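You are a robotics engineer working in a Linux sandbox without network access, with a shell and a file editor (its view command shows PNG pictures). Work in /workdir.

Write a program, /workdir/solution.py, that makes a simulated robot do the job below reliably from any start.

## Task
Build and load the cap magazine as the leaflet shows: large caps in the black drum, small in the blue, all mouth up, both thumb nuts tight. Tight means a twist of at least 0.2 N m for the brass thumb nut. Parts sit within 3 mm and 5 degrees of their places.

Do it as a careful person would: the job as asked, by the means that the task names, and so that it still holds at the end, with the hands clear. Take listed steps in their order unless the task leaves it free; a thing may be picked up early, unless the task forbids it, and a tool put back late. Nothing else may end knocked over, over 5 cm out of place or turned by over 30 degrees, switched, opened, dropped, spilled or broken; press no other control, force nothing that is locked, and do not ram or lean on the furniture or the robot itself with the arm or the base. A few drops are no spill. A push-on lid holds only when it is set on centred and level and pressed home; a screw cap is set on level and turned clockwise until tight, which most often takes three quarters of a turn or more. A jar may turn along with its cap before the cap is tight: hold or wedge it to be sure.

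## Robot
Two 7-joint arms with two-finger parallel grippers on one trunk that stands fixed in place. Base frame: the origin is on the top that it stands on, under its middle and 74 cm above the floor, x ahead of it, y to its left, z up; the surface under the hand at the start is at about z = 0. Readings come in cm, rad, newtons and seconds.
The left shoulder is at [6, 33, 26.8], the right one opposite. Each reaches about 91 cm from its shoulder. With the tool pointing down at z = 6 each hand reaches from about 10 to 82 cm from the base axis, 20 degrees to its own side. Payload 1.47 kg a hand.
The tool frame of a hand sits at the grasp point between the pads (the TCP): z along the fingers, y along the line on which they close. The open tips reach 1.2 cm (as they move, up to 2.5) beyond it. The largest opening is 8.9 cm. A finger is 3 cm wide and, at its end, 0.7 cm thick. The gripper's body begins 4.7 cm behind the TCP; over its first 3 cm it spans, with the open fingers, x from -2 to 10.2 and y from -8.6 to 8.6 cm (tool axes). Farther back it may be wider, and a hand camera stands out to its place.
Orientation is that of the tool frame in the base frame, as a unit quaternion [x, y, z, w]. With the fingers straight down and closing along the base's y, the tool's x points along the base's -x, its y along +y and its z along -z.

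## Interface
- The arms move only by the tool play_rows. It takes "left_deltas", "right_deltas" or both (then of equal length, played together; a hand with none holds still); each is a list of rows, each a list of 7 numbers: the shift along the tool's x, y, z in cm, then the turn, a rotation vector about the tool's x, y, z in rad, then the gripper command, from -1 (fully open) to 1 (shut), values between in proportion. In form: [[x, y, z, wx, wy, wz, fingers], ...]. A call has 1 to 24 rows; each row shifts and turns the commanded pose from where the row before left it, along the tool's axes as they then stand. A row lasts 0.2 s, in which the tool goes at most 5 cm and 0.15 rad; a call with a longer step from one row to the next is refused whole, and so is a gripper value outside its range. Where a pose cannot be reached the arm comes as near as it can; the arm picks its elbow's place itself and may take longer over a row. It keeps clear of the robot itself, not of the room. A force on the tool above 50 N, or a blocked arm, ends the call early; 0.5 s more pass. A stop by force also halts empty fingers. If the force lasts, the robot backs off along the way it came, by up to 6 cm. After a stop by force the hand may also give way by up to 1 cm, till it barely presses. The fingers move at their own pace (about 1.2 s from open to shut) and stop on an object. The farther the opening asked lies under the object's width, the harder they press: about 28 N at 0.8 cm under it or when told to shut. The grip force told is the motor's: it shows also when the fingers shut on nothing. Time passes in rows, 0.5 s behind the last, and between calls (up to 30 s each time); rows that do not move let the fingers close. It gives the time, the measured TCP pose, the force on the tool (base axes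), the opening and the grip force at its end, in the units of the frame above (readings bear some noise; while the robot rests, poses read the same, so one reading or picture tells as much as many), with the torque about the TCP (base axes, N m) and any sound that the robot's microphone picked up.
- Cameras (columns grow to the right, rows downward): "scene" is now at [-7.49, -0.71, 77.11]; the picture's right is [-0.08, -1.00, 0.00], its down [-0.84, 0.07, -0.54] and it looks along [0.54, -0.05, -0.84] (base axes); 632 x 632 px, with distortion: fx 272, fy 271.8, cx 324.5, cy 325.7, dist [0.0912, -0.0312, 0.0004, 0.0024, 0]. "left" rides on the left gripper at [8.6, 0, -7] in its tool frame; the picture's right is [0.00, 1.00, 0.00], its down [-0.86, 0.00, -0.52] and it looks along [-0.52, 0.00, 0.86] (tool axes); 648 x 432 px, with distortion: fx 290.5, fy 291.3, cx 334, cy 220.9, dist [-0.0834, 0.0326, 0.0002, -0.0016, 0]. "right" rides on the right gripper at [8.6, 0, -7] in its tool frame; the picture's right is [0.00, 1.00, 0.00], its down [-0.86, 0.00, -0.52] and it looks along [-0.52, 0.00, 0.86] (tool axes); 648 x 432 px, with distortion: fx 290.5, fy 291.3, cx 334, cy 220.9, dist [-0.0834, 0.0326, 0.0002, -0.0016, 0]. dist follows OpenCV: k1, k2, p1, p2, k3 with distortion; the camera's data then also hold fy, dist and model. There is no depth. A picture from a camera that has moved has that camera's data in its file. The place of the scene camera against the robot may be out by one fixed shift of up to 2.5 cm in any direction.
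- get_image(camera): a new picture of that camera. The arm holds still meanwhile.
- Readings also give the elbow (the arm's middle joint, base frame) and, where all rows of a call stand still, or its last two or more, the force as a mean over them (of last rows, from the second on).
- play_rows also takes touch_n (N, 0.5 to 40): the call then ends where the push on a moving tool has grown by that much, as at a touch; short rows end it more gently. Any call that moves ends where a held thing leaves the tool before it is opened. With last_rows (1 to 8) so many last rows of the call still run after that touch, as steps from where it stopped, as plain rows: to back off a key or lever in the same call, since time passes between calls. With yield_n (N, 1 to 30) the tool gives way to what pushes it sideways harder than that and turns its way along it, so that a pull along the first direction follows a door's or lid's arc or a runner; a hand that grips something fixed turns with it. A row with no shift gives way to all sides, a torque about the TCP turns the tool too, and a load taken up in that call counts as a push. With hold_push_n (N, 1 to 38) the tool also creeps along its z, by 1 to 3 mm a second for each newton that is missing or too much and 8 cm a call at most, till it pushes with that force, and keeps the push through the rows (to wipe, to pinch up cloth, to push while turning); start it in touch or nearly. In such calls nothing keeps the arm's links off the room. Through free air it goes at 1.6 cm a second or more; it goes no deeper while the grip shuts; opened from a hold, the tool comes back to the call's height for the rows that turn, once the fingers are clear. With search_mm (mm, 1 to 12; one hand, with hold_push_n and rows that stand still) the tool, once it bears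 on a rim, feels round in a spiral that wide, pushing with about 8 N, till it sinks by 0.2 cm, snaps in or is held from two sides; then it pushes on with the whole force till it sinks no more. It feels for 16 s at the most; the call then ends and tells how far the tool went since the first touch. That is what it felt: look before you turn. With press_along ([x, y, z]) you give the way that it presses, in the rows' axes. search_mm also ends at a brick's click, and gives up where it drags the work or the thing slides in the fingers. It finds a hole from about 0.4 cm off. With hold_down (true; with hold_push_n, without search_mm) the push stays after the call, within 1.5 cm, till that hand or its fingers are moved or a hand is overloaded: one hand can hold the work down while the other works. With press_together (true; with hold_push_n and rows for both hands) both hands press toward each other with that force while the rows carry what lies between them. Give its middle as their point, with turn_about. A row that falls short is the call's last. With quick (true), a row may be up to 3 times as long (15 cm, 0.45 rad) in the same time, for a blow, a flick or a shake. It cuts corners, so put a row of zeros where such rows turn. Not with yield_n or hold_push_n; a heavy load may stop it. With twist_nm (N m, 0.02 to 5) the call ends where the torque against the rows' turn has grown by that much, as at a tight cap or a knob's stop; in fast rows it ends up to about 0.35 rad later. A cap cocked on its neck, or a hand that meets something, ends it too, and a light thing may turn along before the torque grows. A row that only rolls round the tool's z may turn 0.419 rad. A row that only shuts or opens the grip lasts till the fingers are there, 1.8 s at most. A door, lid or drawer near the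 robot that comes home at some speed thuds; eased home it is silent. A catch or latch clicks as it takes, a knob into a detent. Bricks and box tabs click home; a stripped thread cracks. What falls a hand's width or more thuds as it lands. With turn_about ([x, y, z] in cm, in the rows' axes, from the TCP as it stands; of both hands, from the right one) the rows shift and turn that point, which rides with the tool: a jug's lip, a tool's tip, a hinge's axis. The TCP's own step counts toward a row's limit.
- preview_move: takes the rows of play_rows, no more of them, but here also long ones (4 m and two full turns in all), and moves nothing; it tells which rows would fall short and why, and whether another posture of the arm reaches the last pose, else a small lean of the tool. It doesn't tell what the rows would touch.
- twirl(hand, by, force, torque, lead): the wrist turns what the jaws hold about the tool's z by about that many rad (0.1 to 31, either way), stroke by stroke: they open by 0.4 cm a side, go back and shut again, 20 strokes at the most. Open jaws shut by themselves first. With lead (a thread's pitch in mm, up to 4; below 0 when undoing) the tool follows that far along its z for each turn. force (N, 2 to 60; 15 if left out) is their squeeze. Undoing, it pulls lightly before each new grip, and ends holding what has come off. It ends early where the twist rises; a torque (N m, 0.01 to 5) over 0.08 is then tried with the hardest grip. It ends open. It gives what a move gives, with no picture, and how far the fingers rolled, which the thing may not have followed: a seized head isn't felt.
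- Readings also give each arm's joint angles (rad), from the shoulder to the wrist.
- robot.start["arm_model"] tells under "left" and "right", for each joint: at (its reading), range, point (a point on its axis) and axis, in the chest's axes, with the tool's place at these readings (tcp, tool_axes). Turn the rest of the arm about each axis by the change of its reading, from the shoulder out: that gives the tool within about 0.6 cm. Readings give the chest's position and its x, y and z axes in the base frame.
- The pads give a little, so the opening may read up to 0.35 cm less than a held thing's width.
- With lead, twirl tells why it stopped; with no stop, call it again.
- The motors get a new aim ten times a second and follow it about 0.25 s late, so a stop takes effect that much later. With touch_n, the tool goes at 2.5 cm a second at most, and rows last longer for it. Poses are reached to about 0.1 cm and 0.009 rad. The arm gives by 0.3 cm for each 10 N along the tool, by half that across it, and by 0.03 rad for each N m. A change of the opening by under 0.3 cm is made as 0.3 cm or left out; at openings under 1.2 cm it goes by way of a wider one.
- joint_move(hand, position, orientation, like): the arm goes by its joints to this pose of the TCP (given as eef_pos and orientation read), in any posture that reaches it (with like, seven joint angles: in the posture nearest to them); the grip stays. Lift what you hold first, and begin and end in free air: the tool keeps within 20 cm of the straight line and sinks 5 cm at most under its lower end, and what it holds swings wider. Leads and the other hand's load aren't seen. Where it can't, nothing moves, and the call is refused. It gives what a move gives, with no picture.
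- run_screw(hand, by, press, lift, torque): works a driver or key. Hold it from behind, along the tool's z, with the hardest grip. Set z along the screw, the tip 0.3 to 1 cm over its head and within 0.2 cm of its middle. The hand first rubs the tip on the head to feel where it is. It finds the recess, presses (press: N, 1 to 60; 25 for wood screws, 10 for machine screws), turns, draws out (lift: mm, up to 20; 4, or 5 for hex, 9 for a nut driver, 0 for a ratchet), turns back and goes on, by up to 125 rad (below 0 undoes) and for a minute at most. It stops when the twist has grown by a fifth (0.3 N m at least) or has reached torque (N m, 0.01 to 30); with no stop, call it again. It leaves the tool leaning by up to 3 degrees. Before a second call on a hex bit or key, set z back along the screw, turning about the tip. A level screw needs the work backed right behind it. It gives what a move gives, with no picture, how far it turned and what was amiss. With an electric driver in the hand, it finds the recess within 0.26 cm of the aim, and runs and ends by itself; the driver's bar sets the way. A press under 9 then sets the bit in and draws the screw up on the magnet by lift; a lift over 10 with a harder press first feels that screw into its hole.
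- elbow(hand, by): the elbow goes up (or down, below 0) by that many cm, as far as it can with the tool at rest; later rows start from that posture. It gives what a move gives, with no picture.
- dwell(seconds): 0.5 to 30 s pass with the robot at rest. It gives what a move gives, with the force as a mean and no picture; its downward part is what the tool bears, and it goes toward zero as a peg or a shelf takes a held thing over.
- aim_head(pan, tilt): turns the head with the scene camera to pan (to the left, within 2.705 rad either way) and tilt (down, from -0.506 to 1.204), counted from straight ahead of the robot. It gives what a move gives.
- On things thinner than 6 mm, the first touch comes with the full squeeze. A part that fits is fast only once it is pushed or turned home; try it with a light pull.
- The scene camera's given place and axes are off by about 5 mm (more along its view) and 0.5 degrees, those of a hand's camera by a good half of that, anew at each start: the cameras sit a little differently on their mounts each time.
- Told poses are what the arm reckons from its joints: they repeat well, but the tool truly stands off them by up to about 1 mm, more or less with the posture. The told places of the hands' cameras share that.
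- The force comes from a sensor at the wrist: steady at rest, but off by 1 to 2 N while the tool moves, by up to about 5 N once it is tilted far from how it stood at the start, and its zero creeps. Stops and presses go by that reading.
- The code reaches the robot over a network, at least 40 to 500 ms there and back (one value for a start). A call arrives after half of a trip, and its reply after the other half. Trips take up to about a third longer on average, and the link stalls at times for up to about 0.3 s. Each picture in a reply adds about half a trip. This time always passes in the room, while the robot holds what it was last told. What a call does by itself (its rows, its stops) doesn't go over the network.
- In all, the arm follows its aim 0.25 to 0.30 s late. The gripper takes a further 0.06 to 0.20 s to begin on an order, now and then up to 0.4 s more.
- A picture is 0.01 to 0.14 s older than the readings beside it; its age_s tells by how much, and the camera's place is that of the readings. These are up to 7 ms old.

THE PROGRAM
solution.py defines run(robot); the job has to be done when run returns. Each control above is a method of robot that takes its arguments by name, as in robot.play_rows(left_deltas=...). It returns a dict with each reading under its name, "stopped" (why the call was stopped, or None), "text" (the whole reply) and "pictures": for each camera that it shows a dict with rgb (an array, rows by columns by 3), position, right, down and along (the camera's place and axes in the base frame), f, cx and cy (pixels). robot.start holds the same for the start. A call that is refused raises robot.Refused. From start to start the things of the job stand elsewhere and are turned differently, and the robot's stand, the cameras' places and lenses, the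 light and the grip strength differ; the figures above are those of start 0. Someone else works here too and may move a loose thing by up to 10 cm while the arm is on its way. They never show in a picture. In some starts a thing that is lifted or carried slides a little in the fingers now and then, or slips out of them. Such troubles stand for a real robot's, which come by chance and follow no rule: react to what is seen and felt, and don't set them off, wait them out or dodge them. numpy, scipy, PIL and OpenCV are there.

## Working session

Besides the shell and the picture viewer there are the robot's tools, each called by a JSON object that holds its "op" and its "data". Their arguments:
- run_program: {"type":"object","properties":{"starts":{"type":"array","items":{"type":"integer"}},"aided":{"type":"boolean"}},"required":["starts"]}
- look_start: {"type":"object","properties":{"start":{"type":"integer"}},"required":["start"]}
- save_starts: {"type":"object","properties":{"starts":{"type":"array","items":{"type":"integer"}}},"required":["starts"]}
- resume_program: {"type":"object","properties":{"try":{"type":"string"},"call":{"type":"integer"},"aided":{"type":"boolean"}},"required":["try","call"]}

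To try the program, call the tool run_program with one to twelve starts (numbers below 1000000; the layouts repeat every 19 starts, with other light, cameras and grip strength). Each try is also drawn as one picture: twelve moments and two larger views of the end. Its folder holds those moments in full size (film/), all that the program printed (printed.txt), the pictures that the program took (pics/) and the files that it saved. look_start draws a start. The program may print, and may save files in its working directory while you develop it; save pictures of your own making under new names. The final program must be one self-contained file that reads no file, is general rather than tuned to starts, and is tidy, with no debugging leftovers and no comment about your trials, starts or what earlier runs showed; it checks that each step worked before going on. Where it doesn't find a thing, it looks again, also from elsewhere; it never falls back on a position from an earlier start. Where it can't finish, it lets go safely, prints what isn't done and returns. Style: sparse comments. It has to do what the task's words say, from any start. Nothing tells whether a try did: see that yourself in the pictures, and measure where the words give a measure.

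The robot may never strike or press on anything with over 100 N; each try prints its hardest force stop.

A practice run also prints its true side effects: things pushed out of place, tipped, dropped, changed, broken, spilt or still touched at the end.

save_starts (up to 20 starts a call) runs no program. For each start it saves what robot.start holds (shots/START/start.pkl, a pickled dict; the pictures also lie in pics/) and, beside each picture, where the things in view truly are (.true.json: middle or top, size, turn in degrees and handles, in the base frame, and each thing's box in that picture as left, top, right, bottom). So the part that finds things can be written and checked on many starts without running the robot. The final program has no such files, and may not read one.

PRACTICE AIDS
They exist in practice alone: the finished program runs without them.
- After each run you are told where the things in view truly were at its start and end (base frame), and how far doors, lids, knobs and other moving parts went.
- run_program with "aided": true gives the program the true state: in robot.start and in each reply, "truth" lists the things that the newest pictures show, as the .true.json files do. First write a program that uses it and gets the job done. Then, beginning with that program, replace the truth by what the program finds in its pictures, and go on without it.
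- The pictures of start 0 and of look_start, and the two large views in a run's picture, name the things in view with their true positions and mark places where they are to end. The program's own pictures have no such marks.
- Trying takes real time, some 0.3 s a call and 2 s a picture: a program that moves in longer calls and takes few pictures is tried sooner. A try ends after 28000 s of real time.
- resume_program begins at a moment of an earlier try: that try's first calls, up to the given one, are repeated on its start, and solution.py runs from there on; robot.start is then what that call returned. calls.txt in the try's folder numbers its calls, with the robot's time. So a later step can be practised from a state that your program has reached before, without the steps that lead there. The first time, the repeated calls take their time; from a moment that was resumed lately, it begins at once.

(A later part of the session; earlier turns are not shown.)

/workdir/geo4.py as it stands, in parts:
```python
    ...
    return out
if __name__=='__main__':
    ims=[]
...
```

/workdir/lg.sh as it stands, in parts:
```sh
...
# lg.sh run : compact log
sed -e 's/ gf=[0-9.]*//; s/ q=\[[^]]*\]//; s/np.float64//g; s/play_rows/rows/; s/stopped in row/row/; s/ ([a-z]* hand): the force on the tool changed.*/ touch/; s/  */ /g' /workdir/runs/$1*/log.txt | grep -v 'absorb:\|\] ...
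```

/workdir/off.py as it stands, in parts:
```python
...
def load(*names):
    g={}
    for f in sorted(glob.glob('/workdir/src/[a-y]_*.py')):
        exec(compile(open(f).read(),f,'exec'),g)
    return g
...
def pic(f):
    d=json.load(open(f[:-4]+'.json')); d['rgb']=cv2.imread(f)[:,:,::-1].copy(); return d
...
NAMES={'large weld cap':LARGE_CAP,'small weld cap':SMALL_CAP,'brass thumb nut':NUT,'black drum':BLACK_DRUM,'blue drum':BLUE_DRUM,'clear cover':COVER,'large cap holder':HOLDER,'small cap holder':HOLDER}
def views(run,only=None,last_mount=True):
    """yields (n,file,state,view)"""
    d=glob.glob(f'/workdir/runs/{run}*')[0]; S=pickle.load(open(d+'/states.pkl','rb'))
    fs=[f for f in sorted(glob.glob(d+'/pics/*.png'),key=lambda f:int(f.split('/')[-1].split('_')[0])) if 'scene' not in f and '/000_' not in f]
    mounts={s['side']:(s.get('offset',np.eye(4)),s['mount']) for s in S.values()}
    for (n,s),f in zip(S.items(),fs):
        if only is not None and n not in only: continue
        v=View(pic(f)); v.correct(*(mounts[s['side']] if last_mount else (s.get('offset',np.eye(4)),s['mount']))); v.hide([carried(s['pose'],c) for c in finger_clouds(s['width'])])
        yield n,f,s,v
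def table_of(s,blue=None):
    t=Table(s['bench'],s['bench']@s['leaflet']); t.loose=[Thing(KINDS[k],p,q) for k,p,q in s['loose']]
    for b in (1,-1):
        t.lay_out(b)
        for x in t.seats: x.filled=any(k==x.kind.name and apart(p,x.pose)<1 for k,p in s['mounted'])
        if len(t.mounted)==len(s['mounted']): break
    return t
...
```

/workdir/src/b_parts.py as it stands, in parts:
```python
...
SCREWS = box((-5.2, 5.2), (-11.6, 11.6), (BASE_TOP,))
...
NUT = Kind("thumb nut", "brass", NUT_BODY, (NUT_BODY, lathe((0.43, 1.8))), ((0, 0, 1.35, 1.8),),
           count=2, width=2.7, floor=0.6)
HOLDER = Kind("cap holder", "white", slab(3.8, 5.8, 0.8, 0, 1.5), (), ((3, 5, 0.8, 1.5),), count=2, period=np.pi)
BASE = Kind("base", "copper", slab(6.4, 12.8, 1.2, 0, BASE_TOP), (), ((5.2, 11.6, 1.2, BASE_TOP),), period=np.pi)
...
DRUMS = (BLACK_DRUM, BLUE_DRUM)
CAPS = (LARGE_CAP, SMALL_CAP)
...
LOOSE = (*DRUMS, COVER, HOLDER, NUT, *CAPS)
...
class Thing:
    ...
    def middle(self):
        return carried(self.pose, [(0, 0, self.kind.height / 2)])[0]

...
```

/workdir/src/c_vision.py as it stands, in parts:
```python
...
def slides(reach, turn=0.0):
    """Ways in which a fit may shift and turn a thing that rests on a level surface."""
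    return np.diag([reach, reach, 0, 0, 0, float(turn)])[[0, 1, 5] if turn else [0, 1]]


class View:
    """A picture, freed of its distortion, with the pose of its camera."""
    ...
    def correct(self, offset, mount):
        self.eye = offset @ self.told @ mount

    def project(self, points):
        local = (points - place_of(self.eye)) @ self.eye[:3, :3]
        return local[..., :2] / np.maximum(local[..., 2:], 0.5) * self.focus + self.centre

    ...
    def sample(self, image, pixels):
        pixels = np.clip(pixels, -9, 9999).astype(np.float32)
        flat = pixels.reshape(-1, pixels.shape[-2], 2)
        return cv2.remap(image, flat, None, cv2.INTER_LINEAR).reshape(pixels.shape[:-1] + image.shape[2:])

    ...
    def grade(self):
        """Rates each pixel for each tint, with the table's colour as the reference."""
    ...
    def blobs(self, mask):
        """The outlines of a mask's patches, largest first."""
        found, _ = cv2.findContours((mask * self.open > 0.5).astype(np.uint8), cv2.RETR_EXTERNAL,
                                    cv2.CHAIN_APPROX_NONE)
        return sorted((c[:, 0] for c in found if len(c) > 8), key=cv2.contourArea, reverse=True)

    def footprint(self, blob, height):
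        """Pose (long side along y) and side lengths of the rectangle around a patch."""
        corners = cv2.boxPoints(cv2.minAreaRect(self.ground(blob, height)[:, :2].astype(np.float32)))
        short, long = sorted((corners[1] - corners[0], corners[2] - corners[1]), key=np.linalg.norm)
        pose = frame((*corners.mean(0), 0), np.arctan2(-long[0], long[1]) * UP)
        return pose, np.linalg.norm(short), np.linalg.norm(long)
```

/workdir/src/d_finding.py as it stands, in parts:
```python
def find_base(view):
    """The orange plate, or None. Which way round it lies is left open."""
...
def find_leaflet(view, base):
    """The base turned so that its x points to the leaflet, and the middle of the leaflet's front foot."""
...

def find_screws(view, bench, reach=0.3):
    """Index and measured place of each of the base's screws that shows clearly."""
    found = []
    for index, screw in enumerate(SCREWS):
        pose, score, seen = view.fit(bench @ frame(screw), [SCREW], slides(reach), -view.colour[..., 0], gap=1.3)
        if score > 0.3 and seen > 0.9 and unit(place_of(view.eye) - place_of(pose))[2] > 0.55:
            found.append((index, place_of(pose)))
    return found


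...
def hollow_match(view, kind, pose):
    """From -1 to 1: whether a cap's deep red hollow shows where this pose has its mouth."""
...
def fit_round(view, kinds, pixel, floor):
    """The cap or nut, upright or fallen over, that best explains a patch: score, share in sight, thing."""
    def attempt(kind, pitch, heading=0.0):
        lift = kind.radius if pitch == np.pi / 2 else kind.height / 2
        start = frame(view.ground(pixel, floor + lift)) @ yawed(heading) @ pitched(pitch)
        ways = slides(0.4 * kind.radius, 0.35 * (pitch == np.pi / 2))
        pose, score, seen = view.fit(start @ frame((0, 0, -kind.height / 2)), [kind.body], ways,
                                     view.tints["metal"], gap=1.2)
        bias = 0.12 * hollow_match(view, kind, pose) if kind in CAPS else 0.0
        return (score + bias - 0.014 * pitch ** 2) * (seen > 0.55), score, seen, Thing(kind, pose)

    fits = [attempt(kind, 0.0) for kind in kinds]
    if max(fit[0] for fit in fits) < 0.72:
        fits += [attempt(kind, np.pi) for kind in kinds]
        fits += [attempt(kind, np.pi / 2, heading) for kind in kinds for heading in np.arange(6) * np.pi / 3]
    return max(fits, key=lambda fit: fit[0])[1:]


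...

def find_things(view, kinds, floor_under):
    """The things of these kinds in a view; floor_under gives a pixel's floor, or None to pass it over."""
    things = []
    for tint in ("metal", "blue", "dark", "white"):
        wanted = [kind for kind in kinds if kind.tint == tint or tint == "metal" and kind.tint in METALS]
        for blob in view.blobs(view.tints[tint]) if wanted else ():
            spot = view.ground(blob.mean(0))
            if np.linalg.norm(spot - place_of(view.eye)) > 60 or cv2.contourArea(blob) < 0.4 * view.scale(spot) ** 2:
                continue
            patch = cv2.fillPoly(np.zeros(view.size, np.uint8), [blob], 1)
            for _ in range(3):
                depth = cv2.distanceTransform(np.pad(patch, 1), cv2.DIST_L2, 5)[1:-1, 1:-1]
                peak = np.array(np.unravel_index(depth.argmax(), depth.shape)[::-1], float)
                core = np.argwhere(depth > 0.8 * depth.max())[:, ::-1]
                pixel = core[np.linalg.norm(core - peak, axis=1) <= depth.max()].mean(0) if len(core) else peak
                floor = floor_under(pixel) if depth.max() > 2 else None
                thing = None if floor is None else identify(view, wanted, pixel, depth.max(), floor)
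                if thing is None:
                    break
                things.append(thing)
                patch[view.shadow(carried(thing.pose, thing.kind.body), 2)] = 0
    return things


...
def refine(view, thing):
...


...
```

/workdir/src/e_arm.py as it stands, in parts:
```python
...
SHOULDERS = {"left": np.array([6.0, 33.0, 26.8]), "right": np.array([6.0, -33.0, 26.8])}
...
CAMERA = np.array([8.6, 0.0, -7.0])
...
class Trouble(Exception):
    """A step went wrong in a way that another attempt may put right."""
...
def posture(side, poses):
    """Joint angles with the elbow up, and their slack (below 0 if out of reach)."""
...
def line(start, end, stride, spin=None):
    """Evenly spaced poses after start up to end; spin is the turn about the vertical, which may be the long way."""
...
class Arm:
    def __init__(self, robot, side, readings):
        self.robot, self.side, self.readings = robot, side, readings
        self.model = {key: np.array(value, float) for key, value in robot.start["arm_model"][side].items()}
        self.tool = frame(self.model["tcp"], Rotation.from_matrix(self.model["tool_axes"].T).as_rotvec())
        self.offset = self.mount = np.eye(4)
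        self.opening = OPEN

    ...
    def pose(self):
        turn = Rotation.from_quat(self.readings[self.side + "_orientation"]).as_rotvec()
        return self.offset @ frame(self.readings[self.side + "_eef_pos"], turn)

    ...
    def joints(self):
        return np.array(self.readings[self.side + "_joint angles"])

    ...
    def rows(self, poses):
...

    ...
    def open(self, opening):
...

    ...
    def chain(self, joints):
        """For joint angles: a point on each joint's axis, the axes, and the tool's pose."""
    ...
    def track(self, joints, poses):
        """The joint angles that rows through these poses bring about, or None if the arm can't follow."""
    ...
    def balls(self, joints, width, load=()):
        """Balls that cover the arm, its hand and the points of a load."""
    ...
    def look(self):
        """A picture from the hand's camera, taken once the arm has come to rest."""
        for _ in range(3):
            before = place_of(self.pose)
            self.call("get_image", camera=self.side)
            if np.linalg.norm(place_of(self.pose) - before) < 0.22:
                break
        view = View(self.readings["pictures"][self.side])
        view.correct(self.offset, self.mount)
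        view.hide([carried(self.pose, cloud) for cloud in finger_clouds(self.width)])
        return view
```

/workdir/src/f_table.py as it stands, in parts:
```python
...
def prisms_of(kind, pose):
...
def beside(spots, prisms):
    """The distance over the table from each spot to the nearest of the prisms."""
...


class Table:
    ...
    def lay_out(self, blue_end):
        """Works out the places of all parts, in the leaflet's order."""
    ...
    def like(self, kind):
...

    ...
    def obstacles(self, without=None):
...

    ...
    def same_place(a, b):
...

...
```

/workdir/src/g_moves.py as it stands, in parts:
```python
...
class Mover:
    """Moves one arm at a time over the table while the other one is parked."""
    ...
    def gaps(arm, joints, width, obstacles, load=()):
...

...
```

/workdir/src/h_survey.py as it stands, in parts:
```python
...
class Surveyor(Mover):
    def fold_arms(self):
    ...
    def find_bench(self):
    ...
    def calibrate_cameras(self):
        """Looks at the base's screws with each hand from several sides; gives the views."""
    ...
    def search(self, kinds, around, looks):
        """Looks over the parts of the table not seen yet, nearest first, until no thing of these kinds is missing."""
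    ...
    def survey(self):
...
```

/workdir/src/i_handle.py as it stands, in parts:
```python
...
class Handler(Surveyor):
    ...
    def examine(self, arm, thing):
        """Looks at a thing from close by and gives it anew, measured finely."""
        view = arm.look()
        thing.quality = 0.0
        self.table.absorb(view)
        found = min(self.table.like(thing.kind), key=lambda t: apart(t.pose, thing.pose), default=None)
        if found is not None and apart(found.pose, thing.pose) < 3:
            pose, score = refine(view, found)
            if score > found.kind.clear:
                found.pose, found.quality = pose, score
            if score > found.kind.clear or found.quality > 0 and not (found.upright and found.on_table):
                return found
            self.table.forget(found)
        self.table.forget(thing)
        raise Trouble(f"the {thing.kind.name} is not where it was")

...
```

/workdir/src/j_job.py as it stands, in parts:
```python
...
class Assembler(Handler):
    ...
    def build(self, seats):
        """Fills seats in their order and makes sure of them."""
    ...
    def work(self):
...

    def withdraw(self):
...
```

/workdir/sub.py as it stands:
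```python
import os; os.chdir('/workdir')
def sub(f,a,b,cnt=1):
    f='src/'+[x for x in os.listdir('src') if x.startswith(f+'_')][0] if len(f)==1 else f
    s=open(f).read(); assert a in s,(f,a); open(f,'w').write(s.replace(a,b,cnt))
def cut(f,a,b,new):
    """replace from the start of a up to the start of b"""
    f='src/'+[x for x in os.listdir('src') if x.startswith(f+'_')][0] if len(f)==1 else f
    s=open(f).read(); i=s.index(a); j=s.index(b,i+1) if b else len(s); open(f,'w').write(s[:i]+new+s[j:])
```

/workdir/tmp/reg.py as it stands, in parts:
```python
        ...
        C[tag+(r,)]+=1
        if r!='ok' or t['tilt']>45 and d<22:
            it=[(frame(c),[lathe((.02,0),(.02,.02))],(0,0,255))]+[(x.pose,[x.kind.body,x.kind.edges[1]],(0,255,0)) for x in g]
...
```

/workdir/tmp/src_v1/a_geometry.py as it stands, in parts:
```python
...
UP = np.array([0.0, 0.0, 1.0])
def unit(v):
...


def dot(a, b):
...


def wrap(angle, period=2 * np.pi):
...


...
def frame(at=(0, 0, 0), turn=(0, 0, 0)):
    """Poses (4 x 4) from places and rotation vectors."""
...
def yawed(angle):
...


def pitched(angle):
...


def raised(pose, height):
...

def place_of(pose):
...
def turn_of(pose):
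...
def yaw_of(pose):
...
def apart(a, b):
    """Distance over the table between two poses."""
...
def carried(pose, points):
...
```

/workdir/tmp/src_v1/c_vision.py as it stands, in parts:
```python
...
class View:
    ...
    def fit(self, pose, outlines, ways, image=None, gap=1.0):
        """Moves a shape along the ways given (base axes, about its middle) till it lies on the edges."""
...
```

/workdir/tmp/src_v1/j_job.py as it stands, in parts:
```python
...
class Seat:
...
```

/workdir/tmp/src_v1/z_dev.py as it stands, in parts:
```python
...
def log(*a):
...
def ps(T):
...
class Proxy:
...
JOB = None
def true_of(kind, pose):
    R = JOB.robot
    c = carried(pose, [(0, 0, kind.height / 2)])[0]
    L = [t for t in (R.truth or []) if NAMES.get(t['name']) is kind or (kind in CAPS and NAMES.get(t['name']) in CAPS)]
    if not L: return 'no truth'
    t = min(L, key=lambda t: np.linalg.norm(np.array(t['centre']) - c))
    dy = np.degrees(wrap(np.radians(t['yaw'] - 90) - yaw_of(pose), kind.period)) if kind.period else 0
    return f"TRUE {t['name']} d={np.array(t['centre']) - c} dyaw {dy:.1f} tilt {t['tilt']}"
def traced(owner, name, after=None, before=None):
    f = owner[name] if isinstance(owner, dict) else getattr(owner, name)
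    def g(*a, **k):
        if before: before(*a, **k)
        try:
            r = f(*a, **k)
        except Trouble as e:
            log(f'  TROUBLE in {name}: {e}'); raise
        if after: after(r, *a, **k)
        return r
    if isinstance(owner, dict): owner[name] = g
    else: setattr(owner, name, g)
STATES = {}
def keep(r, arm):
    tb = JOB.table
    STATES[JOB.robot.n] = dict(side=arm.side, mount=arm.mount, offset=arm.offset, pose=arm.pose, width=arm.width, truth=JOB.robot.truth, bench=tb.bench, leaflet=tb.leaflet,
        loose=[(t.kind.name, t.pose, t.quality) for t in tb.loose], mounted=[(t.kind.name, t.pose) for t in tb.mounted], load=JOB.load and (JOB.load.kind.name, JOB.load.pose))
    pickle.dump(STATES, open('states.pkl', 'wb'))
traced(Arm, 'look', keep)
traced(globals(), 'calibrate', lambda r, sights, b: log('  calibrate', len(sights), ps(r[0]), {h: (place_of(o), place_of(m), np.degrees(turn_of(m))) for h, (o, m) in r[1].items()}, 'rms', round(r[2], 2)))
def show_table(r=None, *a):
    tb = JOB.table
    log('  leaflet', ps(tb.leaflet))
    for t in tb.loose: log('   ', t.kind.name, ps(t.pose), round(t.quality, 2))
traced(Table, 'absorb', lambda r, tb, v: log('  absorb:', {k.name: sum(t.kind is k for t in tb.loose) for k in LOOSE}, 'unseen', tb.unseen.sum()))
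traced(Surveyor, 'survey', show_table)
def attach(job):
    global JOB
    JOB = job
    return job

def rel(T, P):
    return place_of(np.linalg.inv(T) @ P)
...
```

```bash
cd /workdir && python - <<'EOF'
from sub import *
sub('d','''        bias = 0.12 * hollow_match(view, kind, pose) if kind in CAPS else 0.0
        return (score + bias - 0.014 * pitch ** 2) * (seen > 0.55), score, seen, Thing(kind, pose)
''','''        hollow = hollow_match(view, kind, pose) if kind in CAPS else -2.0 * (pitch > 0)
        doubt = pitch * (0.035 + 0.08 * (1 - seen)) - hollow * (0.12 if hollow > 0 else 0.04)
        return (score - doubt) * (seen > 0.35), score, seen, Thing(kind, pose)
''')
sub('d','if max(fit[0] for fit in fits) < 0.72:','if max(fit[0] for fit in fits) < 0.76:')
sub('i','''            pose, score = refine(view, found)
''','''            guesses = (found, thing) if self.table.same_place(found, thing) else (found,)
            pose, score = max((refine(view, guess) for guess in guesses), key=lambda fit: fit[1])
''')
EOF
sed -i "s/if r!='ok' or t\['tilt'\]>45 and d<22:/if r!='ok' and not (run=='010' and n>249):/" tmp/reg.py; time python tmp/reg.py 012 010 009
```

```text
('far', 'lying', '', 'missed') 1
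('far', 'lying', '', 'ok') 21
('far', 'lying', 'raised', 'ok') 2
('far', 'lying', 'raised', 'pose') 1
('far', 'up', '', 'missed') 8
('far', 'up', '', 'off') 1
('far', 'up', '', 'ok') 280
('far', 'up', 'raised', 'missed') 1
('far', 'up', 'raised', 'off') 2
('far', 'up', 'raised', 'pose') 6
('ghost', np.False_) 3
('near', 'lying', '', 'missed') 1
('near', 'lying', '', 'ok') 8
('near', 'lying', 'raised', 'ok') 1
('near', 'up', '', 'missed') 5
('near', 'up', '', 'off') 1
('near', 'up', '', 'ok') 80
('near', 'up', '', 'pose') 1
('near', 'up', 'raised', 'off') 5
('near', 'up', 'raised', 'pose') 1
s per view 0.9918728544692362 22
real	2m11.552s
user	2m1.025s
sys	0m1.896s
```

```bash
cd /workdir && cat >> src/j_job.py <<'EOF'

    def report(self):
        seats = self.table.seats if self.table else []
        empty = [seat.kind.name for seat in seats if not seat.filled]
        if seats and not empty:
            print("The magazine is built and loaded, and both thumb nuts are tight.")
        else:
            print(f"Not mounted: {', '.join(empty) or 'all parts'}. Last trouble: {', '.join(self.troubles[-1:])}.")


def run(robot):
    job = Assembler(robot)
    try:
        job.work()
    except Trouble as trouble:
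        job.troubles.append(str(trouble))
    finally:
        job.withdraw()
        job.report()
EOF
python - <<'EOF'
from sub import *
cut('z','def true_of',None,'''def true_of(kind, pose):
    R = JOB.robot
    c = carried(pose, [(0, 0, kind.height / 2)])[0]
    L = [t for t in (R.truth or []) if NAMES.get(t['name']) is kind or (kind in CAPS and NAMES.get(t['name']) in CAPS)]
    if not L: return 'no truth'
    t = min(L, key=lambda t: np.linalg.norm(np.array(t['centre']) - c))
    dy = np.degrees(wrap(np.radians(t['yaw'] - 90) - yaw_of(pose), kind.period)) if kind.period else 0
    return f"TRUE {t['name']} d={np.array(t['centre']) - c} dyaw {dy:.1f} tilt {t['tilt']}"
def traced(owner, name, after=None, before=None):
    f = owner[name] if isinstance(owner, dict) else getattr(owner, name)
    def g(*a, **k):
        if before: before(*a, **k)
        try:
            r = f(*a, **k)
        except Trouble as e:
            if not getattr(e, 'told', 0): log(f'  TROUBLE in {name}: {e}'); e.told = 1
            raise
        if after: after(r, *a, **k)
        return r
    if isinstance(owner, dict): owner[name] = g
    else: setattr(owner, name, g)
STATES = {}
def keep(r, arm):
    tb = JOB.table
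    STATES[JOB.robot.n] = dict(side=arm.side, mount=arm.mount, offset=arm.offset, pose=arm.pose, width=arm.width, opening=arm.opening, truth=JOB.robot.truth, bench=tb.bench, leaflet=tb.leaflet,
        bare=np.packbits(tb.bare), spots=tb.spots[[0, -1]], seats=[(t.kind.name, t.pose, t.mouth, t.filled) for t in tb.seats],
        loose=[(t.kind.name, t.pose, t.quality) for t in tb.loose], mounted=[(t.kind.name, t.pose) for t in tb.mounted], load=JOB.load and (JOB.load.kind.name, JOB.load.pose))
    if KEEP: pickle.dump(STATES, open('states.pkl', 'wb'))
KEEP = True
traced(Arm, 'look', keep)
traced(globals(), 'calibrate', lambda r, sights, b: log('  calibrate', len(sights), ps(r[0]), {h: (place_of(o), place_of(m), np.degrees(turn_of(m))) for h, (o, m) in r[1].items()}, 'rms', round(r[2], 2)))
def show_table(r=None, *a):
    tb = JOB.table
    log('  leaflet', ps(tb.leaflet))
    for t in tb.loose: log('   ', t.kind.name, ps(t.pose), round(t.quality, 2))
traced(Table, 'absorb', lambda r, tb, v: log('  absorb:', [sum(t.kind is k for t in tb.loose) for k in LOOSE], 'odd', [(t.kind.name, t.middle.round(1).tolist(), round(float(t.pose[2, 2]), 1), round(t.quality, 2)) for t in tb.loose if not (t.upright and t.on_table)], 'unseen', tb.unseen.sum()))
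traced(Surveyor, 'survey', show_table)
def attach(job):
    global JOB
    JOB = job
    return job
traced(Handler, 'examine', lambda r, j, arm, th: log('  examine', r.kind.name, ps(r.pose), round(r.quality, 2), 'moved', round(float(apart(r.pose, th.pose)), 2), true_of(r.kind, r.pose)))
traced(Assembler, 'plan', lambda r, j, th, seat: log('  plan', th.kind.name, th.middle, r and (r.arm.side, round(r.cost, 2), ps(r.grasp), 'RESCUE %.2f w %.2f' % (r.turn, r.width) if r.end is None else '')))
traced(globals(), 'fit_held', lambda r, v, k, pose: log('  held', k.name, 'fit shift', place_of(r) - place_of(pose), round(np.degrees(wrap(yaw_of(r) - yaw_of(pose))), 1), true_of(k, pose)))
traced(Assembler, 'confirm', lambda r, j, seats, view=None: log('  confirm', r, [true_of(s.kind, s.pose) for s in seats[:1]], [t['tilt'] for t in j.robot.truth or [] if len(seats) > 1]))
traced(Handler, 'free_place', lambda r, j, arm, turn: log('  free place', turn, r is not None and ps(r)))
traced(Assembler, 'fill', before=lambda j, seat: seat.filled or log('=== fill', seat.kind.name, ps(seat.pose)))
for _n in ('go', 'take', 'tidy', 'advance', 'seek', 'lookout'): traced(Assembler, _n)
def restore(job, blob):
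    import base64, zlib
    d = pickle.loads(zlib.decompress(base64.b64decode(blob)))
    kinds = {k.name: k for k in LOOSE}
    tb = job.table = Table(d['bench'], d['bench'] @ d['leaflet'])
    tb.bare[:] = (tb.spots[:, 0] > 15) & (tb.spots[:, 0] < 75) & (abs(tb.spots[:, 1]) < 35); tb.unseen[:] = False
    tb.loose = [Thing(kinds[k], p, q) for k, p, q in d['loose']]
    tb.seats = [Seat(kinds[k], p, mouth=m, filled=f) for k, p, m, f in d['seats']]
    for arm in job.arms:
        arm.offset, arm.mount = d['fix'][arm.side]; arm.opening = arm.width
        if arm.side == d['side']: job.active = arm; arm.opening = d.get('opening', arm.width)
    job.load = d['load'] and Thing(kinds[d['load'][0]], d['load'][1])
def harness(robot, body, blob=None):
    P = Proxy(robot)
    if blob:
        import base64, zlib
        P.start = dict(robot.start, arm_model=pickle.loads(zlib.decompress(base64.b64decode(blob)))['arm_model'])
    job = attach(Assembler(P))
    try:
        if blob: restore(job, blob)
        body(job)
    except Exception:
        log(traceback.format_exc()); print(traceback.format_exc()[-600:])
    job.withdraw()
    job.report()
    print('t', P.t, 'troubles', [t[:60] for t in job.troubles][:12])
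def run(robot):
    harness(robot, lambda job: job.work())
''')
EOF
cat > tmp/e_fast.py <<'EOF'
def body(job):
    job.survey()
    job.build(job.table.seats[:14]) and job.build(job.table.seats[14:15])
def run(robot):
    harness(robot, body)
EOF
cat > tmp/mk_resume.py <<'EOF'
# mk_resume.py run look_call > blob line ; state as logged at that look
import sys; sys.path.insert(0,'/workdir')
from off import *
import base64, zlib
d=glob.glob(f'/workdir/runs/{sys.argv[1]}*')[0]; S=pickle.load(open(d+'/states.pkl','rb'))
n=max(k for k in S if k<=int(sys.argv[2])); s=dict(S[n]); s.pop('truth')
s['fix']={x['side']:(x.get('offset',np.eye(4)),x['mount']) for x in S.values()}
if 'seats' not in s: s['seats']=[(t.kind.name,t.pose,t.mouth,t.filled) for t in table_of(s).seats]
s['arm_model']=pickle.load(open('/workdir/shots/0/start.pkl','rb'))['arm_model']
print('BLOB =',repr(base64.b64encode(zlib.compress(pickle.dumps(s))).decode())); print(n,s['side'],file=sys.stderr)
EOF
python - <<'EOF'
import pickle,numpy as np
a=pickle.load(open('/workdir/shots/0/start.pkl','rb'))['arm_model']; b=pickle.load(open('/workdir/shots/13/start.pkl','rb'))['arm_model']
print(a['left']); print(b['left'])
EOF
tail -5 runs/012_start13/calls.txt; tail -12 runs/012_start13/log.txt | cut -c1-250
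```

```text
{'at': [0.78784, -0.35029, -0.16162, 2.07223, -0.05603, 1.41564, -2.49687], 'range': [[-3.05433, 3.05433], [-2.02458, 2.05949], [-3.05433, 3.05433], [-0.05236, 3.15905], [-3.05433, 3.05433], [-1.65806, 3.10669], [-3.05433, 3.05433]], 'point': [[6.0, 33.0, 0.0], [6.0, 33.0, 0.0], [-1.09, 40.13, 27.52], [2.94, 37.27, 29.3], [31.2, 16.57, 31.66], [31.2, 16.57, 31.66], [37.28, 12.0, 21.96]], 'axis': [[0.0, 0.0, -1.0], [0.7088, 0.7054, 0.0], [0.2421, -0.2433, -0.9393], [0.593, 0.8033, -0.0552], [-0.7898, 0.5936, 0.1545], [0.6009, 0.7994, 0.0001], [0.0, -0.0001, 1.0]], 'slides': [False, False, False, False, False, False, False], 'tcp': [37.28, 12.0, 6.98], 'tool_axes': [[-1.0, -0.0001, 0.0], [-0.0001, 1.0, 0.0001], [0.0, 0.0001, -1.0]]}
{'at': [0.61697, -0.29723, -0.20612, 2.14257, -0.06248, 1.29119, -2.70509], 'range': [[-3.05433, 3.05433], [-2.02458, 2.05949], [-3.05433, 3.05433], [-0.05236, 3.15905], [-3.05433, 3.05433], [-1.65806, 3.10669], [-3.05433, 3.05433]], 'point': [[6.0, 33.0, 0.0], [6.0, 33.0, 0.0], [-1.0, 37.97, 28.02], [3.63, 36.0, 29.52], [35.6, 21.6, 27.49], [35.6, 21.6, 27.49], [42.48, 18.39, 17.79]], 'axis': [[0.0, 0.0, -1.0], [0.5786, 0.8156, 0.0], [0.2389, -0.1695, -0.9562], [0.4067, 0.9116, -0.0599], [-0.8708, 0.4067, 0.2763], [0.4232, 0.906, 0.0001], [0.0003, -0.0003, 1.0]], 'slides': [False, False, False, False, False, False, False], 'tcp': [42.47, 18.39, 2.81], 'tool_axes': [[-1.0, 0.0005, 0.0003], [0.0005, 1.0, 0.0003], [-0.0003, 0.0003, -1.0]]}
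197 399.4 s play_rows
198 402.4 s joint_move
199 402.8 s get_image
200 410.6 s play_rows
201 415.1 s play_rows
[194] picture left
  absorb: {'black drum': 0, 'blue drum': 0, 'cover': 1, 'cap holder': 2, 'thumb nut': 2, 'large cap': 4, 'small cap': 6} unseen 183
[195] t=394.6 joint_move l n=0  [36.96 33.08 39.  ] yaw -179.8 tilt 0.3 w=8.79 gf=0.1 F=[0.4, 0.5, -0.2] q=[0.0, -0.5, -0.0, 2.1, 0.0, 1.6, 0.0]  
[196] joint_move REFUSED it found no way there; nothing moved
[197] t=398.1 joint_move l n=0  [  0.22 -12.63  38.97] yaw -0.2 tilt 20.2 w=8.79 gf=0.0 F=[0.2, 0.3, -0.3] q=[1.4, -0.1, 0.1, 1.7, 0.4, 1.6, -1.6]  
[198] t=399.4 play_rows l n=5  [  0.34 -12.63  33.12] yaw 0.1 tilt 19.8 w=8.79 gf=0.0 F=[0.1, 0.3, -0.6] q=[1.4, -0.1, 0.1, 1.9, 0.4, 1.4, -1.7]  {'left hand out of reach, approached as far as the arm can': 'row 2 (row 2: the arm would meet the other
[199] t=402.4 joint_move l n=0  [ 5.74 -8.57 21.96] yaw -14.9 tilt 34.3 w=8.79 gf=0.0 F=[-0.1, 0.4, -0.4] q=[1.3, 0.0, 0.0, 2.1, 0.5, 1.4, -2.3]  
[200] picture left
  absorb: {'black drum': 0, 'blue drum': 0, 'cover': 1, 'cap holder': 2, 'thumb nut': 2, 'large cap': 4, 'small cap': 6} unseen 127
  DROP end [('large wel', [62.7, 14.5, 0.8], 171.0, 90), ('large wel', [71.1, -2.5, 0.8], 168.0, 90), ('small wel', [47.6, 7.6, 0.6], 17.0, 82), ('small wel', [51.4, -3.3, 2.0], 6.0, 82), ('small wel', [35.7, -17.3, 0.6], -30.0, 90), ('small wel', [4
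[201] t=410.6 play_rows l n=24  [13.5  28.88 39.08] yaw 124.4 tilt 15.9 w=8.79 gf=0.0 F=[0.7, -0.1, -0.1] q=[0.4, -1.4, -0.1, 2.4, 0.1, 1.9, -0.6]  
[202] t=415.1 play_rows l n=18  [20.08 60.75 39.07] yaw -117.2 tilt 0.0 w=8.79 gf=0.1 F=[0.4, 0.3, -0.6] q=[-0.3, -0.7, -0.5, 2.1, -0.3, 1.7, 0.3]  
```

```bash
cd /workdir && python - <<'EOF'
import json,glob,collections
for n in range(19):
    T={}
    for f in glob.glob(f'shots/{n}/pics/*.true.json')+glob.glob(f'shots/{n}/*.true.json'):
        for t in json.load(open(f))['things']: T[(t['name'],tuple(t['centre']))]=t
    c=collections.Counter(k[0] for k in T)
    print(n,len(T),dict(c) if n==0 else list(c.values()))
    if n==0:
        for t in T.values():
            if 'cap' not in t['name'] or 'holder' in t['name']: print({k:v for k,v in t.items() if k!='box'})
EOF
```

```text
0 16 {'black drum': 1, 'large weld cap': 6, 'blue drum': 1, 'small weld cap': 6, 'clear cover': 1, 'brass thumb nut': 1}
{'name': 'black drum', 'centre': [20.9, 11.2, 1.3], 'size': [9.8, 9.8, 2.6], 'yaw': 180.0, 'tilt': 0, 'foot_top_z': [0.0, 2.6]}
{'name': 'blue drum', 'centre': [71.7, 5.2, 1.3], 'size': [9.8, 9.8, 2.6], 'yaw': 169.0, 'tilt': 0, 'foot_top_z': [0.0, 2.6]}
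{'name': 'clear cover', 'centre': [47.7, 14.0, 1.6], 'size': [22.0, 10.4, 3.1], 'yaw': 8.0, 'tilt': 0, 'foot_top_z': [0.0, 3.1]}
{'name': 'brass thumb nut', 'centre': [36.5, -14.4, 0.9], 'size': [2.7, 2.7, 1.8], 'yaw': -91.0, 'tilt': 0, 'foot_top_z': [0.0, 1.8]}
1 14 [1, 5, 1, 3, 1, 1, 1, 1]
2 16 [1, 6, 1, 2, 1, 2, 1, 1, 1]
3 16 [1, 6, 1, 6, 1, 1]
4 16 [1, 6, 1, 6, 1, 1]
5 16 [1, 6, 1, 3, 1, 2, 1, 1]
6 16 [1, 5, 1, 6, 1, 2]
7 16 [1, 5, 1, 6, 1, 2]
8 16 [1, 6, 1, 6, 1, 1]
9 16 [1, 6, 1, 6, 1, 1]
10 16 [1, 6, 1, 3, 1, 2, 1, 1]
11 16 [1, 6, 1, 5, 1, 2]
12 16 [1, 6, 1, 6, 1, 1]
13 16 [1, 6, 1, 6, 1, 1]
14 16 [1, 6, 1, 6, 1, 1]
15 16 [1, 6, 1, 6, 1, 1]
16 16 [1, 5, 1, 6, 1, 2]
17 16 [1, 6, 1, 4, 1, 2, 1]
18 16 [1, 6, 1, 4, 1, 1, 1, 1]
```

```bash
cd /workdir && cat > tmp/mk_layouts.py <<'EOF'
import sys; sys.path.insert(0,'/workdir')
from off import *
L={}; rng=np.random.default_rng(0); ims=[]
for n in range(19):
    T={}
    for f in glob.glob(f'shots/{n}/pics/*.true.json'):
        for t in json.load(open(f))['things']: T[(t['name'],tuple(t['centre']))]=t
    v=View(pic(f'shots/{n}/pics/000_scene.png')); v.grade()
    things=[]
    for t in T.values():
        k=NAMES.get(t['name'])
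        if k: things.append(Thing(k,frame((*t['centre'][:2],0),np.radians(t['yaw']-90)*UP)))
    # correct the scene camera by the drums
    d=[]
    for t in things:
        if t.kind in DRUMS:
            p,s,seen=v.fit(t.pose,[t.kind.body],slides(2.5),v.tints[t.kind.tint],gap=1.2)
            if s>.5: d.append(place_of(t.pose)-place_of(p))
    if d: v.correct(frame(np.mean(d,0)),np.eye(4))
    base=find_base(v)
    if base is None:
        print(n,'no base'); continue
    tb=Table(*find_leaflet(v,base)); tb.loose=things
    for blob in v.blobs(v.tints['white'])[:8]:
        p,a,b=v.footprint(blob,1.0)
        if 6<a<10.5 and 10<b<14.5 and len(tb.like(HOLDER))<2 and beside(place_of(p),tb.obstacles())>2 and p[0,3]<90: tb.loose.append(Thing(HOLDER,p))
    for blob in v.blobs(v.tints['brass'])[:8]:
        p,a,b=v.footprint(blob,1.0)
        if 1.5<a<4 and b<4.5 and len(tb.like(NUT))<2 and beside(place_of(p),tb.obstacles())>1.5 and p[0,3]<90: tb.loose.append(Thing(NUT,p))
    add=[]
    for k in LOOSE:
        while len(tb.like(k))<k.count:
            p=tb.bench@frame((rng.uniform(-30,15),rng.uniform(-32,32),0),rng.uniform(0,6)*UP)
            if beside(carried(p,k.underside),tb.obstacles()).min()>1.5 and 12<p[0,3]<75: tb.loose.append(Thing(k,p)); add.append(k.name)
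    L[n]=dict(bench=tb.bench,leaflet=tb.bench@tb.leaflet,things=[(t.kind.name,t.pose) for t in tb.loose])
    print(n,place_of(tb.bench),round(np.degrees(yaw_of(tb.bench))),len(d),'made up:',add)
pickle.dump(L,open('tmp/layouts.pkl','wb'))
EOF
python tmp/mk_layouts.py
```

```text
0 [47.86 -0.16  0.  ] 89 2 made up: ['cap holder']
1 [ 30.02 -18.03   0.  ] 0 2 made up: ['cap holder', 'thumb nut', 'large cap', 'small cap', 'small cap', 'small cap']
2 [ 35.04 -12.96   0.  ] 0 2 made up: ['small cap', 'small cap', 'small cap', 'small cap']
3 [35.15  2.14  0.  ] -1 2 made up: []
4 [35.02 -2.84  0.  ] -1 2 made up: []
5 [35.08 -3.01  0.  ] 0 2 made up: ['small cap', 'small cap', 'small cap']
6 [35.   -7.91  0.  ] -2 2 made up: ['large cap']
7 [35.    7.07  0.  ] -1 2 made up: ['cap holder', 'large cap']
8 [58.69 -0.02  0.  ] 91 1 made up: ['cap holder']
9 [52.08  0.21  0.  ] -90 2 made up: []
10 [34.94 -7.86  0.  ] 0 2 made up: ['small cap', 'small cap', 'small cap']
11 [34.99 -3.18  0.  ] 0 2 made up: ['small cap']
12 [30.01 -3.02  0.  ] 0 2 made up: []
13 [52.05  0.06  0.  ] -90 2 made up: ['cap holder']
14 [34.99 -8.03  0.  ] 0 2 made up: []
15 [29.97 -2.89  0.  ] 0 2 made up: []
16 [34.83  7.04  0.  ] 0 2 made up: ['cap holder', 'large cap']
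17 [ 34.93 -12.95   0.  ] 0 2 made up: ['small cap', 'small cap']
18 [ 34.94 -22.94   0.  ] 0 2 made up: ['thumb nut', 'small cap', 'small cap']
```

```bash
cd /workdir && cat > tmp/mock.py <<'EOF'
# kinematic mock: python tmp/mock.py layouts(comma) [drop probability] [seed] [v]
import sys, pickle, glob, time, traceback, io, os
import numpy as np
G={}
for f in sorted(glob.glob('/workdir/src/[a-y]_*.py')): exec(compile(open(f).read(),f,'exec'),G)
globals().update({k:v for k,v in G.items() if not k.startswith('__')})
np.set_printoptions(precision=2,suppress=True,linewidth=170)
L=pickle.load(open('/workdir/tmp/layouts.pkl','rb')); KINDS={k.name:k for k in LOOSE}
V=len(sys.argv)>4
def say(*a):
    if V: print(*a)
GRAY=np.full((432,648,3),(120,130,135),np.uint8)
class Robot:
    class Refused(Exception): pass
    def __init__(s,n,p,seed):
        st=pickle.load(open(f'/workdir/shots/{n}/start.pkl','rb')); st.pop('pictures',None)
        s.start=st; s.p=p; s.rng=np.random.default_rng(seed+100*n); s.t=0; s.calls=0
        s.kin={h:Arm(s,h,{}) for h in SHOULDERS}
        s.q={h:np.array(st[h+'_joint angles']) for h in SHOULDERS}; s.w={h:8.8 for h in SHOULDERS}
        s.world=Table(L[n]['bench'],L[n]['leaflet']); s.world.loose=[Thing(KINDS[k],P.copy()) for k,P in L[n]['things']]; s.world.lay_out(1)
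        s.held=None; s.events=[]; s.mingap=9; s.cpu=time.process_time(); s.think=0
    def tool(s,h): return s.kin[h].chain(s.q[h])[2]
    def reply(s,stopped=None,**more):
        out=dict(stopped=stopped,time_s=s.t,**more); s.calls+=1; s.t+=0.5
        for h in SHOULDERS:
            T=s.tool(h); out.update({h+'_eef_pos':place_of(T).tolist(),h+'_orientation':Rotation.from_matrix(T[:3,:3]).as_quat().tolist(),h+'_width':s.w[h],h+'_joint angles':s.q[h].tolist()})
        s.cpu=time.process_time(); return out
    def enter(s): s.think+=time.process_time()-s.cpu
    def check(s,h,path):
        o='left' if h=='right' else 'right'
        ob=np.array([(x,y,0,0,0,r,z-r,z+r) for x,y,z,r in s.kin[o].balls(s.q[o],8.8) if r>1.5])
        g=Mover.gaps(s.kin[h],path,s.w[h],np.vstack([s.world.obstacles(),ob])).min()
        if g<-0.12 and s.held is None or g<-0.5: s.events.append(f'COLLISION {g:.2f} {h} at {place_of(s.tool(h))}'); say(s.events[-1])
    def settle(s,th,fell=False):
        for seat in s.world.seats:
            if seat.kind is th.kind and not seat.filled and apart(seat.pose,th.pose)<.25 and th.pose[2,3]<seat.mouth and th.upright: seat.filled=True; return
        c=th.middle; k=th.kind
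        if fell: c=c+np.r_[s.rng.normal(0,1.2,2),0]
        if fell and k in CAPS or abs(th.pose[2,2])<.5:
            hd=s.rng.uniform(0,7) if fell else np.arctan2(th.pose[1,2],th.pose[0,2]); P=frame((0,0,k.radius))@yawed(hd)@pitched(np.pi/2)@frame((0,0,-k.height/2))
        elif th.pose[2,2]>0: P=yawed(yaw_of(th.pose))
        else: P=frame((0,0,k.height))@pitched(np.pi)
        for i in range(300):
            at=c*(1,1,0)+np.r_[s.rng.normal(0,.05*i,2),0]; pts=carried(frame(at)@P,k.underside if k.period else k.body[::3])
            if beside(pts,s.world.obstacles()).min()>(.05 if fell else -.1): th.pose=frame(at)@P; break
            if k in CAPS and beside(at,prisms_of(BASE,s.world.bench))<0 and beside(pts,[p for m in s.world.mounted for p in prisms_of(m.kind,m.pose)]+[(*place_of(p)[:2],0,0,0,.8,0,0) for p in s.world.posts]).min()>0.05:
                th.pose=frame(at+1.4*UP)@P; break
        if not fell and i>0: s.events.append(f'bad set-down {k.name}')
        s.world.loose.append(th)
    def fingers(s,h,g):
        want=4.44*(1-g)-.04; T=s.tool(h)
        if s.held and s.held[0]==h:
            if want>s.w[h]+.1: th=s.held[1]; th.pose=T@s.held[2]; s.held=None; s.settle(th); s.w[h]=want; s.t+=.5
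            return
        if want<s.w[h]-.1:
            for th in s.world.loose:
                m=carried(np.linalg.inv(T),[th.middle])[0]
                if abs(m[0])<2.3 and abs(m[1])<.5 and -1<m[2]<3.6:
                    wd=th.kind.height if abs(dot(th.pose[:3,2],T[:3,1]))>.7 else th.kind.width
                    if want<wd: s.world.loose.remove(th); s.held=(h,th,np.linalg.inv(T)@th.pose); s.w[h]=wd-.03; s.t+=.7; s.fuse=s.rng.integers(2,14) if s.rng.random()<s.p else -1; return
        s.t+=abs(want-s.w[h])/7; s.w[h]=want
    def slip(s,h):
        if s.held and s.held[0]==h:
            s.fuse-=1
            if s.fuse==0:
                th=s.held[1]; th.pose=s.tool(h)@s.held[2]; s.held=None; s.settle(th,True); s.w[h]=th.kind.width-.9; s.events.append('drop '+th.kind.name); say('   DROP',th.kind.name,th.middle); return True
    def play_rows(s,left_deltas=None,right_deltas=None,**o):
        s.enter(); h='left' if left_deltas else 'right'; rows=np.array(left_deltas or right_deltas)
        if len(rows)>24 or np.linalg.norm(rows[:,:3],axis=1).max()>5 or np.linalg.norm(rows[:,3:6],axis=1).max()>.15: raise s.Refused('row too long')
        T=s.tool(h); path=[]; stopped=None
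        for r in rows:
            s.fingers(h,r[6]); new=T@frame(r[:3],r[3:6]); s.t+=max(.2,np.linalg.norm(r[:3])/2.5*('touch_n' in o))
            if 'touch_n' in o and s.held and Thing(s.held[1].kind,new@s.held[2]).bottom<-.12: stopped='force on the tool changed'; break
            q=s.kin[h].track(s.q[h],np.concatenate([line(T,new,1.0),[new]]))
            if q is None: s.events.append(f'SHORT {h} {place_of(new)}'); say(s.events[-1]); break
            s.q[h]=q[-1]; T=new; path.append(q[-1])
            if np.linalg.norm(r[:3])>.3 and s.slip(h): stopped='the held thing left the tool'; break
        if path: s.check(h,np.array(path))
        return s.reply(stopped)
    def joint_move(s,hand,position,orientation,like):
        s.enter(); goal=frame(position,Rotation.from_quat(orientation).as_rotvec()); q=s.kin[hand].track(np.array(like),[goal]*4)
        if q is None or s.rng.random()<.03: raise s.Refused('no way')
        if s.table_known: s.check(hand,np.linspace(s.q[hand],q[-1],20))
        s.t+=1+abs(q[-1]-s.q[hand]).max(); s.q[hand]=q[-1]; return s.reply()
    table_known=False
    def twirl(s,hand,by,**o):
        s.enter(); T=s.tool(hand); s.q[hand]=s.kin[hand].track(s.q[hand],[raised(T,4.6-(T@s.held[2])[2,3])]*3)[-1]
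        s.fingers(hand,.07); s.t+=130; return s.reply('the twist at the wrist rose')
    def get_image(s,camera):
        s.enter(); E=s.tool(camera)@frame(CAMERA); R=E[:3,:3]; s.t+=.3
        return s.reply(pictures={camera:dict(rgb=GRAY,f=290.,fy=290.,cx=330.,cy=220.,dist=[0]*5,position=place_of(E),right=R@(0,1,0),down=R@unit(np.array((-.86,0,-.52))),along=R@unit(np.array((-.52,0,.86))))})
R=None
def visible(view,t):
    ray=t.middle-place_of(view.eye)
    return np.linalg.norm(ray)<52 and ray@view.eye[:3,2]>3 and view.sample(view.open,view.project(carried(t.pose,t.kind.body))).mean()>.6
G['find_things']=lambda view,kinds,floor:[Thing(t.kind,t.pose.copy(),.6) for t in R.world.loose if t.kind in kinds and visible(view,t) and floor(view.project(t.middle)) is not None and (floor(view.project(t.middle))>0)!=t.on_table]
def fake_refine(view,thing):
    c=[t for t in R.world.loose if t.kind is thing.kind and np.linalg.norm(t.middle-thing.middle)<.3]
    return (c[0].pose.copy(),.8) if c else (thing.pose,.1)
G['refine']=fake_refine; G['fit_held']=lambda v,k,p:p
G['sits']=lambda v,seat,*a:any(s.filled and s.kind is seat.kind and apart(s.pose,seat.pose)<.1 for s in R.world.seats)
View.discount=lambda s,o:None
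Table.is_gone=staticmethod(lambda view,t:visible(view,t) and not any(x.kind is t.kind and np.linalg.norm(x.middle-t.middle)<.5 for x in R.world.loose))
def fb(s): R.table_known=True; return Table(R.world.bench,R.world.bench@R.world.leaflet)
Surveyor.find_bench=fb; Surveyor.read_labels=lambda s,v:1
View.fit=lambda s,pose,*a,**k:(pose,.9,1)
G['find_screws']=lambda v,b:[(i,p) for i,p in enumerate(carried(b,SCREWS))]
G['calibrate']=lambda sights,b:(b,{h:(np.eye(4),np.eye(4)) for h in SHOULDERS},.1)
def trace(cls,name,f):
    old=getattr(cls,name)
    def g(*a,**k):
        r=old(*a,**k); f(r,*a); return r
    setattr(cls,name,g)
PL=[]
trace(Handler,'take',lambda r,j,th,*a:(PL.append((r.cost,th.kind.name,r.end is None)),say(f't={R.t:.0f} take',th.kind.name,th.middle,r.arm.side,f'cost {r.cost:.1f} tilt {np.degrees(np.arccos(-r.grasp[2,2])):.0f}','RESCUE %.1f'%r.turn if r.end is None else '')))
_init=Trouble.__init__
def ti(s,m): _init(s,m); say('   trouble:',m)
Trouble.__init__=ti
def one(n,p,seed):
    global R
    R=Robot(n,p,seed); job=Assembler(R); PL.clear(); t0=time.time()
    try: job.work()
    except Trouble as e: job.troubles.append('FATAL '+str(e))
    except Exception: traceback.print_exc()
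    job.withdraw()
    import collections
    print(n,'OK  ' if all(s.filled for s in R.world.seats) else 'FAIL '+str([s.kind.name for s in R.world.seats if not s.filled][:1]),f't={R.t:.0f} think={R.think:.0f} calls={R.calls} takes={len(PL)} rescues={sum(p[2] for p in PL)} maxcost={max([p[0] for p in PL] or [0]):.1f}',dict(collections.Counter(t[:50] for t in job.troubles if 'left the tool' not in t)),[e for e in R.events if not e.startswith('drop')][:4],'drops',sum(e.startswith('drop') for e in R.events),flush=True)
    return job
if __name__=='__main__':
    ns=range(19) if sys.argv[1]=='all' else [int(x) for x in sys.argv[1].split(',')]
    for n in ns: one(n,float(sys.argv[2]) if len(sys.argv)>2 else 0,int(sys.argv[3]) if len(sys.argv)>3 else 0)
EOF
time python tmp/mock.py 5 0 0 v
```

```text
   trouble: joint_move was refused: no way
   trouble: there is no free way
   trouble: joint_move was refused: no way
   trouble: there is no free way
   trouble: joint_move was refused: no way
   trouble: there is no free way
   trouble: there is no free way
   trouble: joint_move was refused: no way
   trouble: there is no free way
   trouble: joint_move was refused: no way
   trouble: there is no free way
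   trouble: there is no free way
   trouble: joint_move was refused: no way
   trouble: joint_move was refused: no way
   trouble: there is no free way
t=85 take black drum [49.6 14.7  1.3] left cost 0.2 tilt 0 
t=110 take blue drum [ 52.7 -27.1   1.3] right cost 0.0 tilt 0 
t=130 take large cap [36.3 16.1  1. ] right cost 2.3 tilt 0 
t=148 take large cap [33.  28.7  1. ] right cost 2.3 tilt 0 
t=167 take large cap [18.3 -4.2  1. ] right cost 2.5 tilt nan 
t=182 take large cap [ 23.9 -13.2   1. ] right cost 2.7 tilt 0 
t=200 take large cap [26.5  1.4  1. ] right cost 3.1 tilt 0 
t=217 take large cap [29.7 32.8  1. ] right cost 3.3 tilt 11 
t=235 take small cap [ 45.   -20.57   0.8 ] right cost 2.4 tilt nan 
t=251 take small cap [22.8  6.2  0.8] right cost 2.4 tilt 0 
t=269 take small cap [18.06  2.54  0.8 ] right cost 3.1 tilt 11 
t=285 take small cap [27.14 27.5   0.8 ] right cost 3.6 tilt nan 
t=302 take small cap [ 21.5 -22.1   0.8] right cost 3.8 tilt 11 
t=319 take small cap [ 19.  -26.    0.8] right cost 4.6 tilt 23 
   trouble: there is no free way
   trouble: joint_move was refused: no way
   trouble: there is no free way
   trouble: joint_move was refused: no way
   trouble: there is no free way
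   trouble: there is no free way
   trouble: joint_move was refused: no way
   trouble: there is no free way
   trouble: joint_move was refused: no way
   trouble: there is no free way
   trouble: joint_move was refused: no way
   trouble: joint_move was refused: no way
   trouble: there is no free way
   trouble: there is no free way
   trouble: there is no free way
   trouble: joint_move was refused: no way
   trouble: there is no free way
   trouble: joint_move was refused: no way
   trouble: there is no free way
   trouble: there is no free way
   trouble: joint_move was refused: no way
   trouble: there is no free way
5 FAIL ['cover'] t=422 think=199 calls=272 takes=14 rescues=0 maxcost=4.6 {'there is no free way': 21} [] drops 0/workdir/tmp/mock.py:115: RuntimeWarning: invalid value encountered in arccos
  trace(Handler,'take',lambda r,j,th,*a:(PL.append((r.cost,th.kind.name,r.end is None)),say(f't={R.t:.0f} take',th.kind.name,th.middle,r.arm.side,f'cost {r.cost:.1f} tilt {np.degrees(np.arccos(-r.grasp[2,2])):.0f}','RESCUE %.1f'%r.turn if r.end is None else '')))

real	2m29.697s
user	2m28.865s
sys	0m0.927s
```

```bash
cd /workdir && cat > tmp/dbg.py <<'EOF'
import sys; sys.argv=['x']; sys.path.insert(0,'/workdir/tmp')
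import mock; from mock import *
R=mock.R=Robot(5,0,0); job=Assembler(R)
oj=R.joint_move
def jm(**k):
    goal=frame(k['position'],Rotation.from_quat(k['orientation']).as_rotvec()); a=R.kin[k['hand']]
    T=a.chain(np.array(k['like']))[2]
    print('jm',k['hand'],place_of(goal),np.array(k['like']),'err',place_of(T)-place_of(goal),turn_of(T@np.linalg.inv(goal)))
    return oj(**k)
R.joint_move=jm
job.fold_arms(); job.table=job.find_bench(); job.calibrate_cameras(); print(job.troubles)
EOF
python tmp/dbg.py
```

```text
jm left [37. 33. 39.] [ 0.   -0.54 -0.    2.07 -0.    1.61 -0.  ] err [-0.    0.01  0.03] [ 0.  0. -0.]
jm right [ 37. -33.  39.] [-0.   -0.54 -0.    2.07  0.    1.61  0.  ] err [-0.   -0.01  0.02] [-0. -0.  0.]
jm right [ 20.06 -60.63  39.  ] [-1.1  -0.54 -0.    2.07  0.    1.61  0.  ] err [-0.01 -0.    0.02] [-0.  0.  0.]
jm left [33.82 -5.18 17.21] [ 1.08  0.2   0.    1.95 -0.32  1.2   2.27] err [-0.   -0.01  0.03] [ 0. -0. -0.]
jm left [35.99 -3.93 12.58] [ 0.89  0.15  0.    2.17 -0.    0.82  0.1 ] err [0.   0.   0.03] [ 0. -0. -0.]
jm left [37.15 -2.45 20.19] [ 0.71  0.18  0.    1.89  0.3   1.29 -2.28] err [0.01 0.01 0.03] [ 0. -0. -0.]
jm right [33.82 -0.84 39.  ] [ 1.04 -0.04 -0.    1.63 -0.31  1.72  2.07] err [-0.   -0.    0.02] [-0. -0.  0.]
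jm right [35.99 -2.09 12.58] [ 0.8   0.02  0.    2.34 -0.    0.79  0.02] err [ 0.01 -0.01  0.01] [ 0. -0.  0.]
jm right [36.94 -4.08 20.19] [ 0.59 -0.01 -0.    2.13  0.34  1.2  -2.18] err [ 0.01 -0.    0.01] [-0. -0.  0.]
[]
```

```bash
cd /workdir && cat >> tmp/dbg.py <<'EOF'
mock.V=True
ow=job.way
def way(arm,goal,load,refused):
    try: return ow(arm,goal,load,refused)
    except Trouble:
        print('NOWAY',arm.side,place_of(arm.pose),arm.joints,'->',place_of(goal),posture(arm.side,goal),len(refused)); raise
job.way=way
job.search(LOOSE, carried(job.table.bench, [(-8, 0, 0)])[0], 6)
EOF
python tmp/dbg.py | tail -n +11
```

```text
jm right [44.65  3.08 23.16] [ 0.61  0.3   0.    1.65  0.32  1.35 -2.1 ] err [ 0.01 -0.    0.02] [-0. -0.  0.]
jm right [11.88  1.05 23.16] [ 1.19 -0.33 -0.    2.37  0.34  1.25 -2.08] err [0.01 0.01 0.01] [ 0. -0.  0.]
jm right [ 44.33 -12.3   23.16] [ 0.34 -0.   -0.    2.04  0.33  1.28 -2.14] err [ 0.01 -0.    0.02] [-0. -0.  0.]
jm right [14.3  -3.88 21.99] [ 0.89 -0.41 -0.    2.52  0.56  1.34 -2.2 ] err [0.01 0.   0.01] [ 0. -0.  0.]
```

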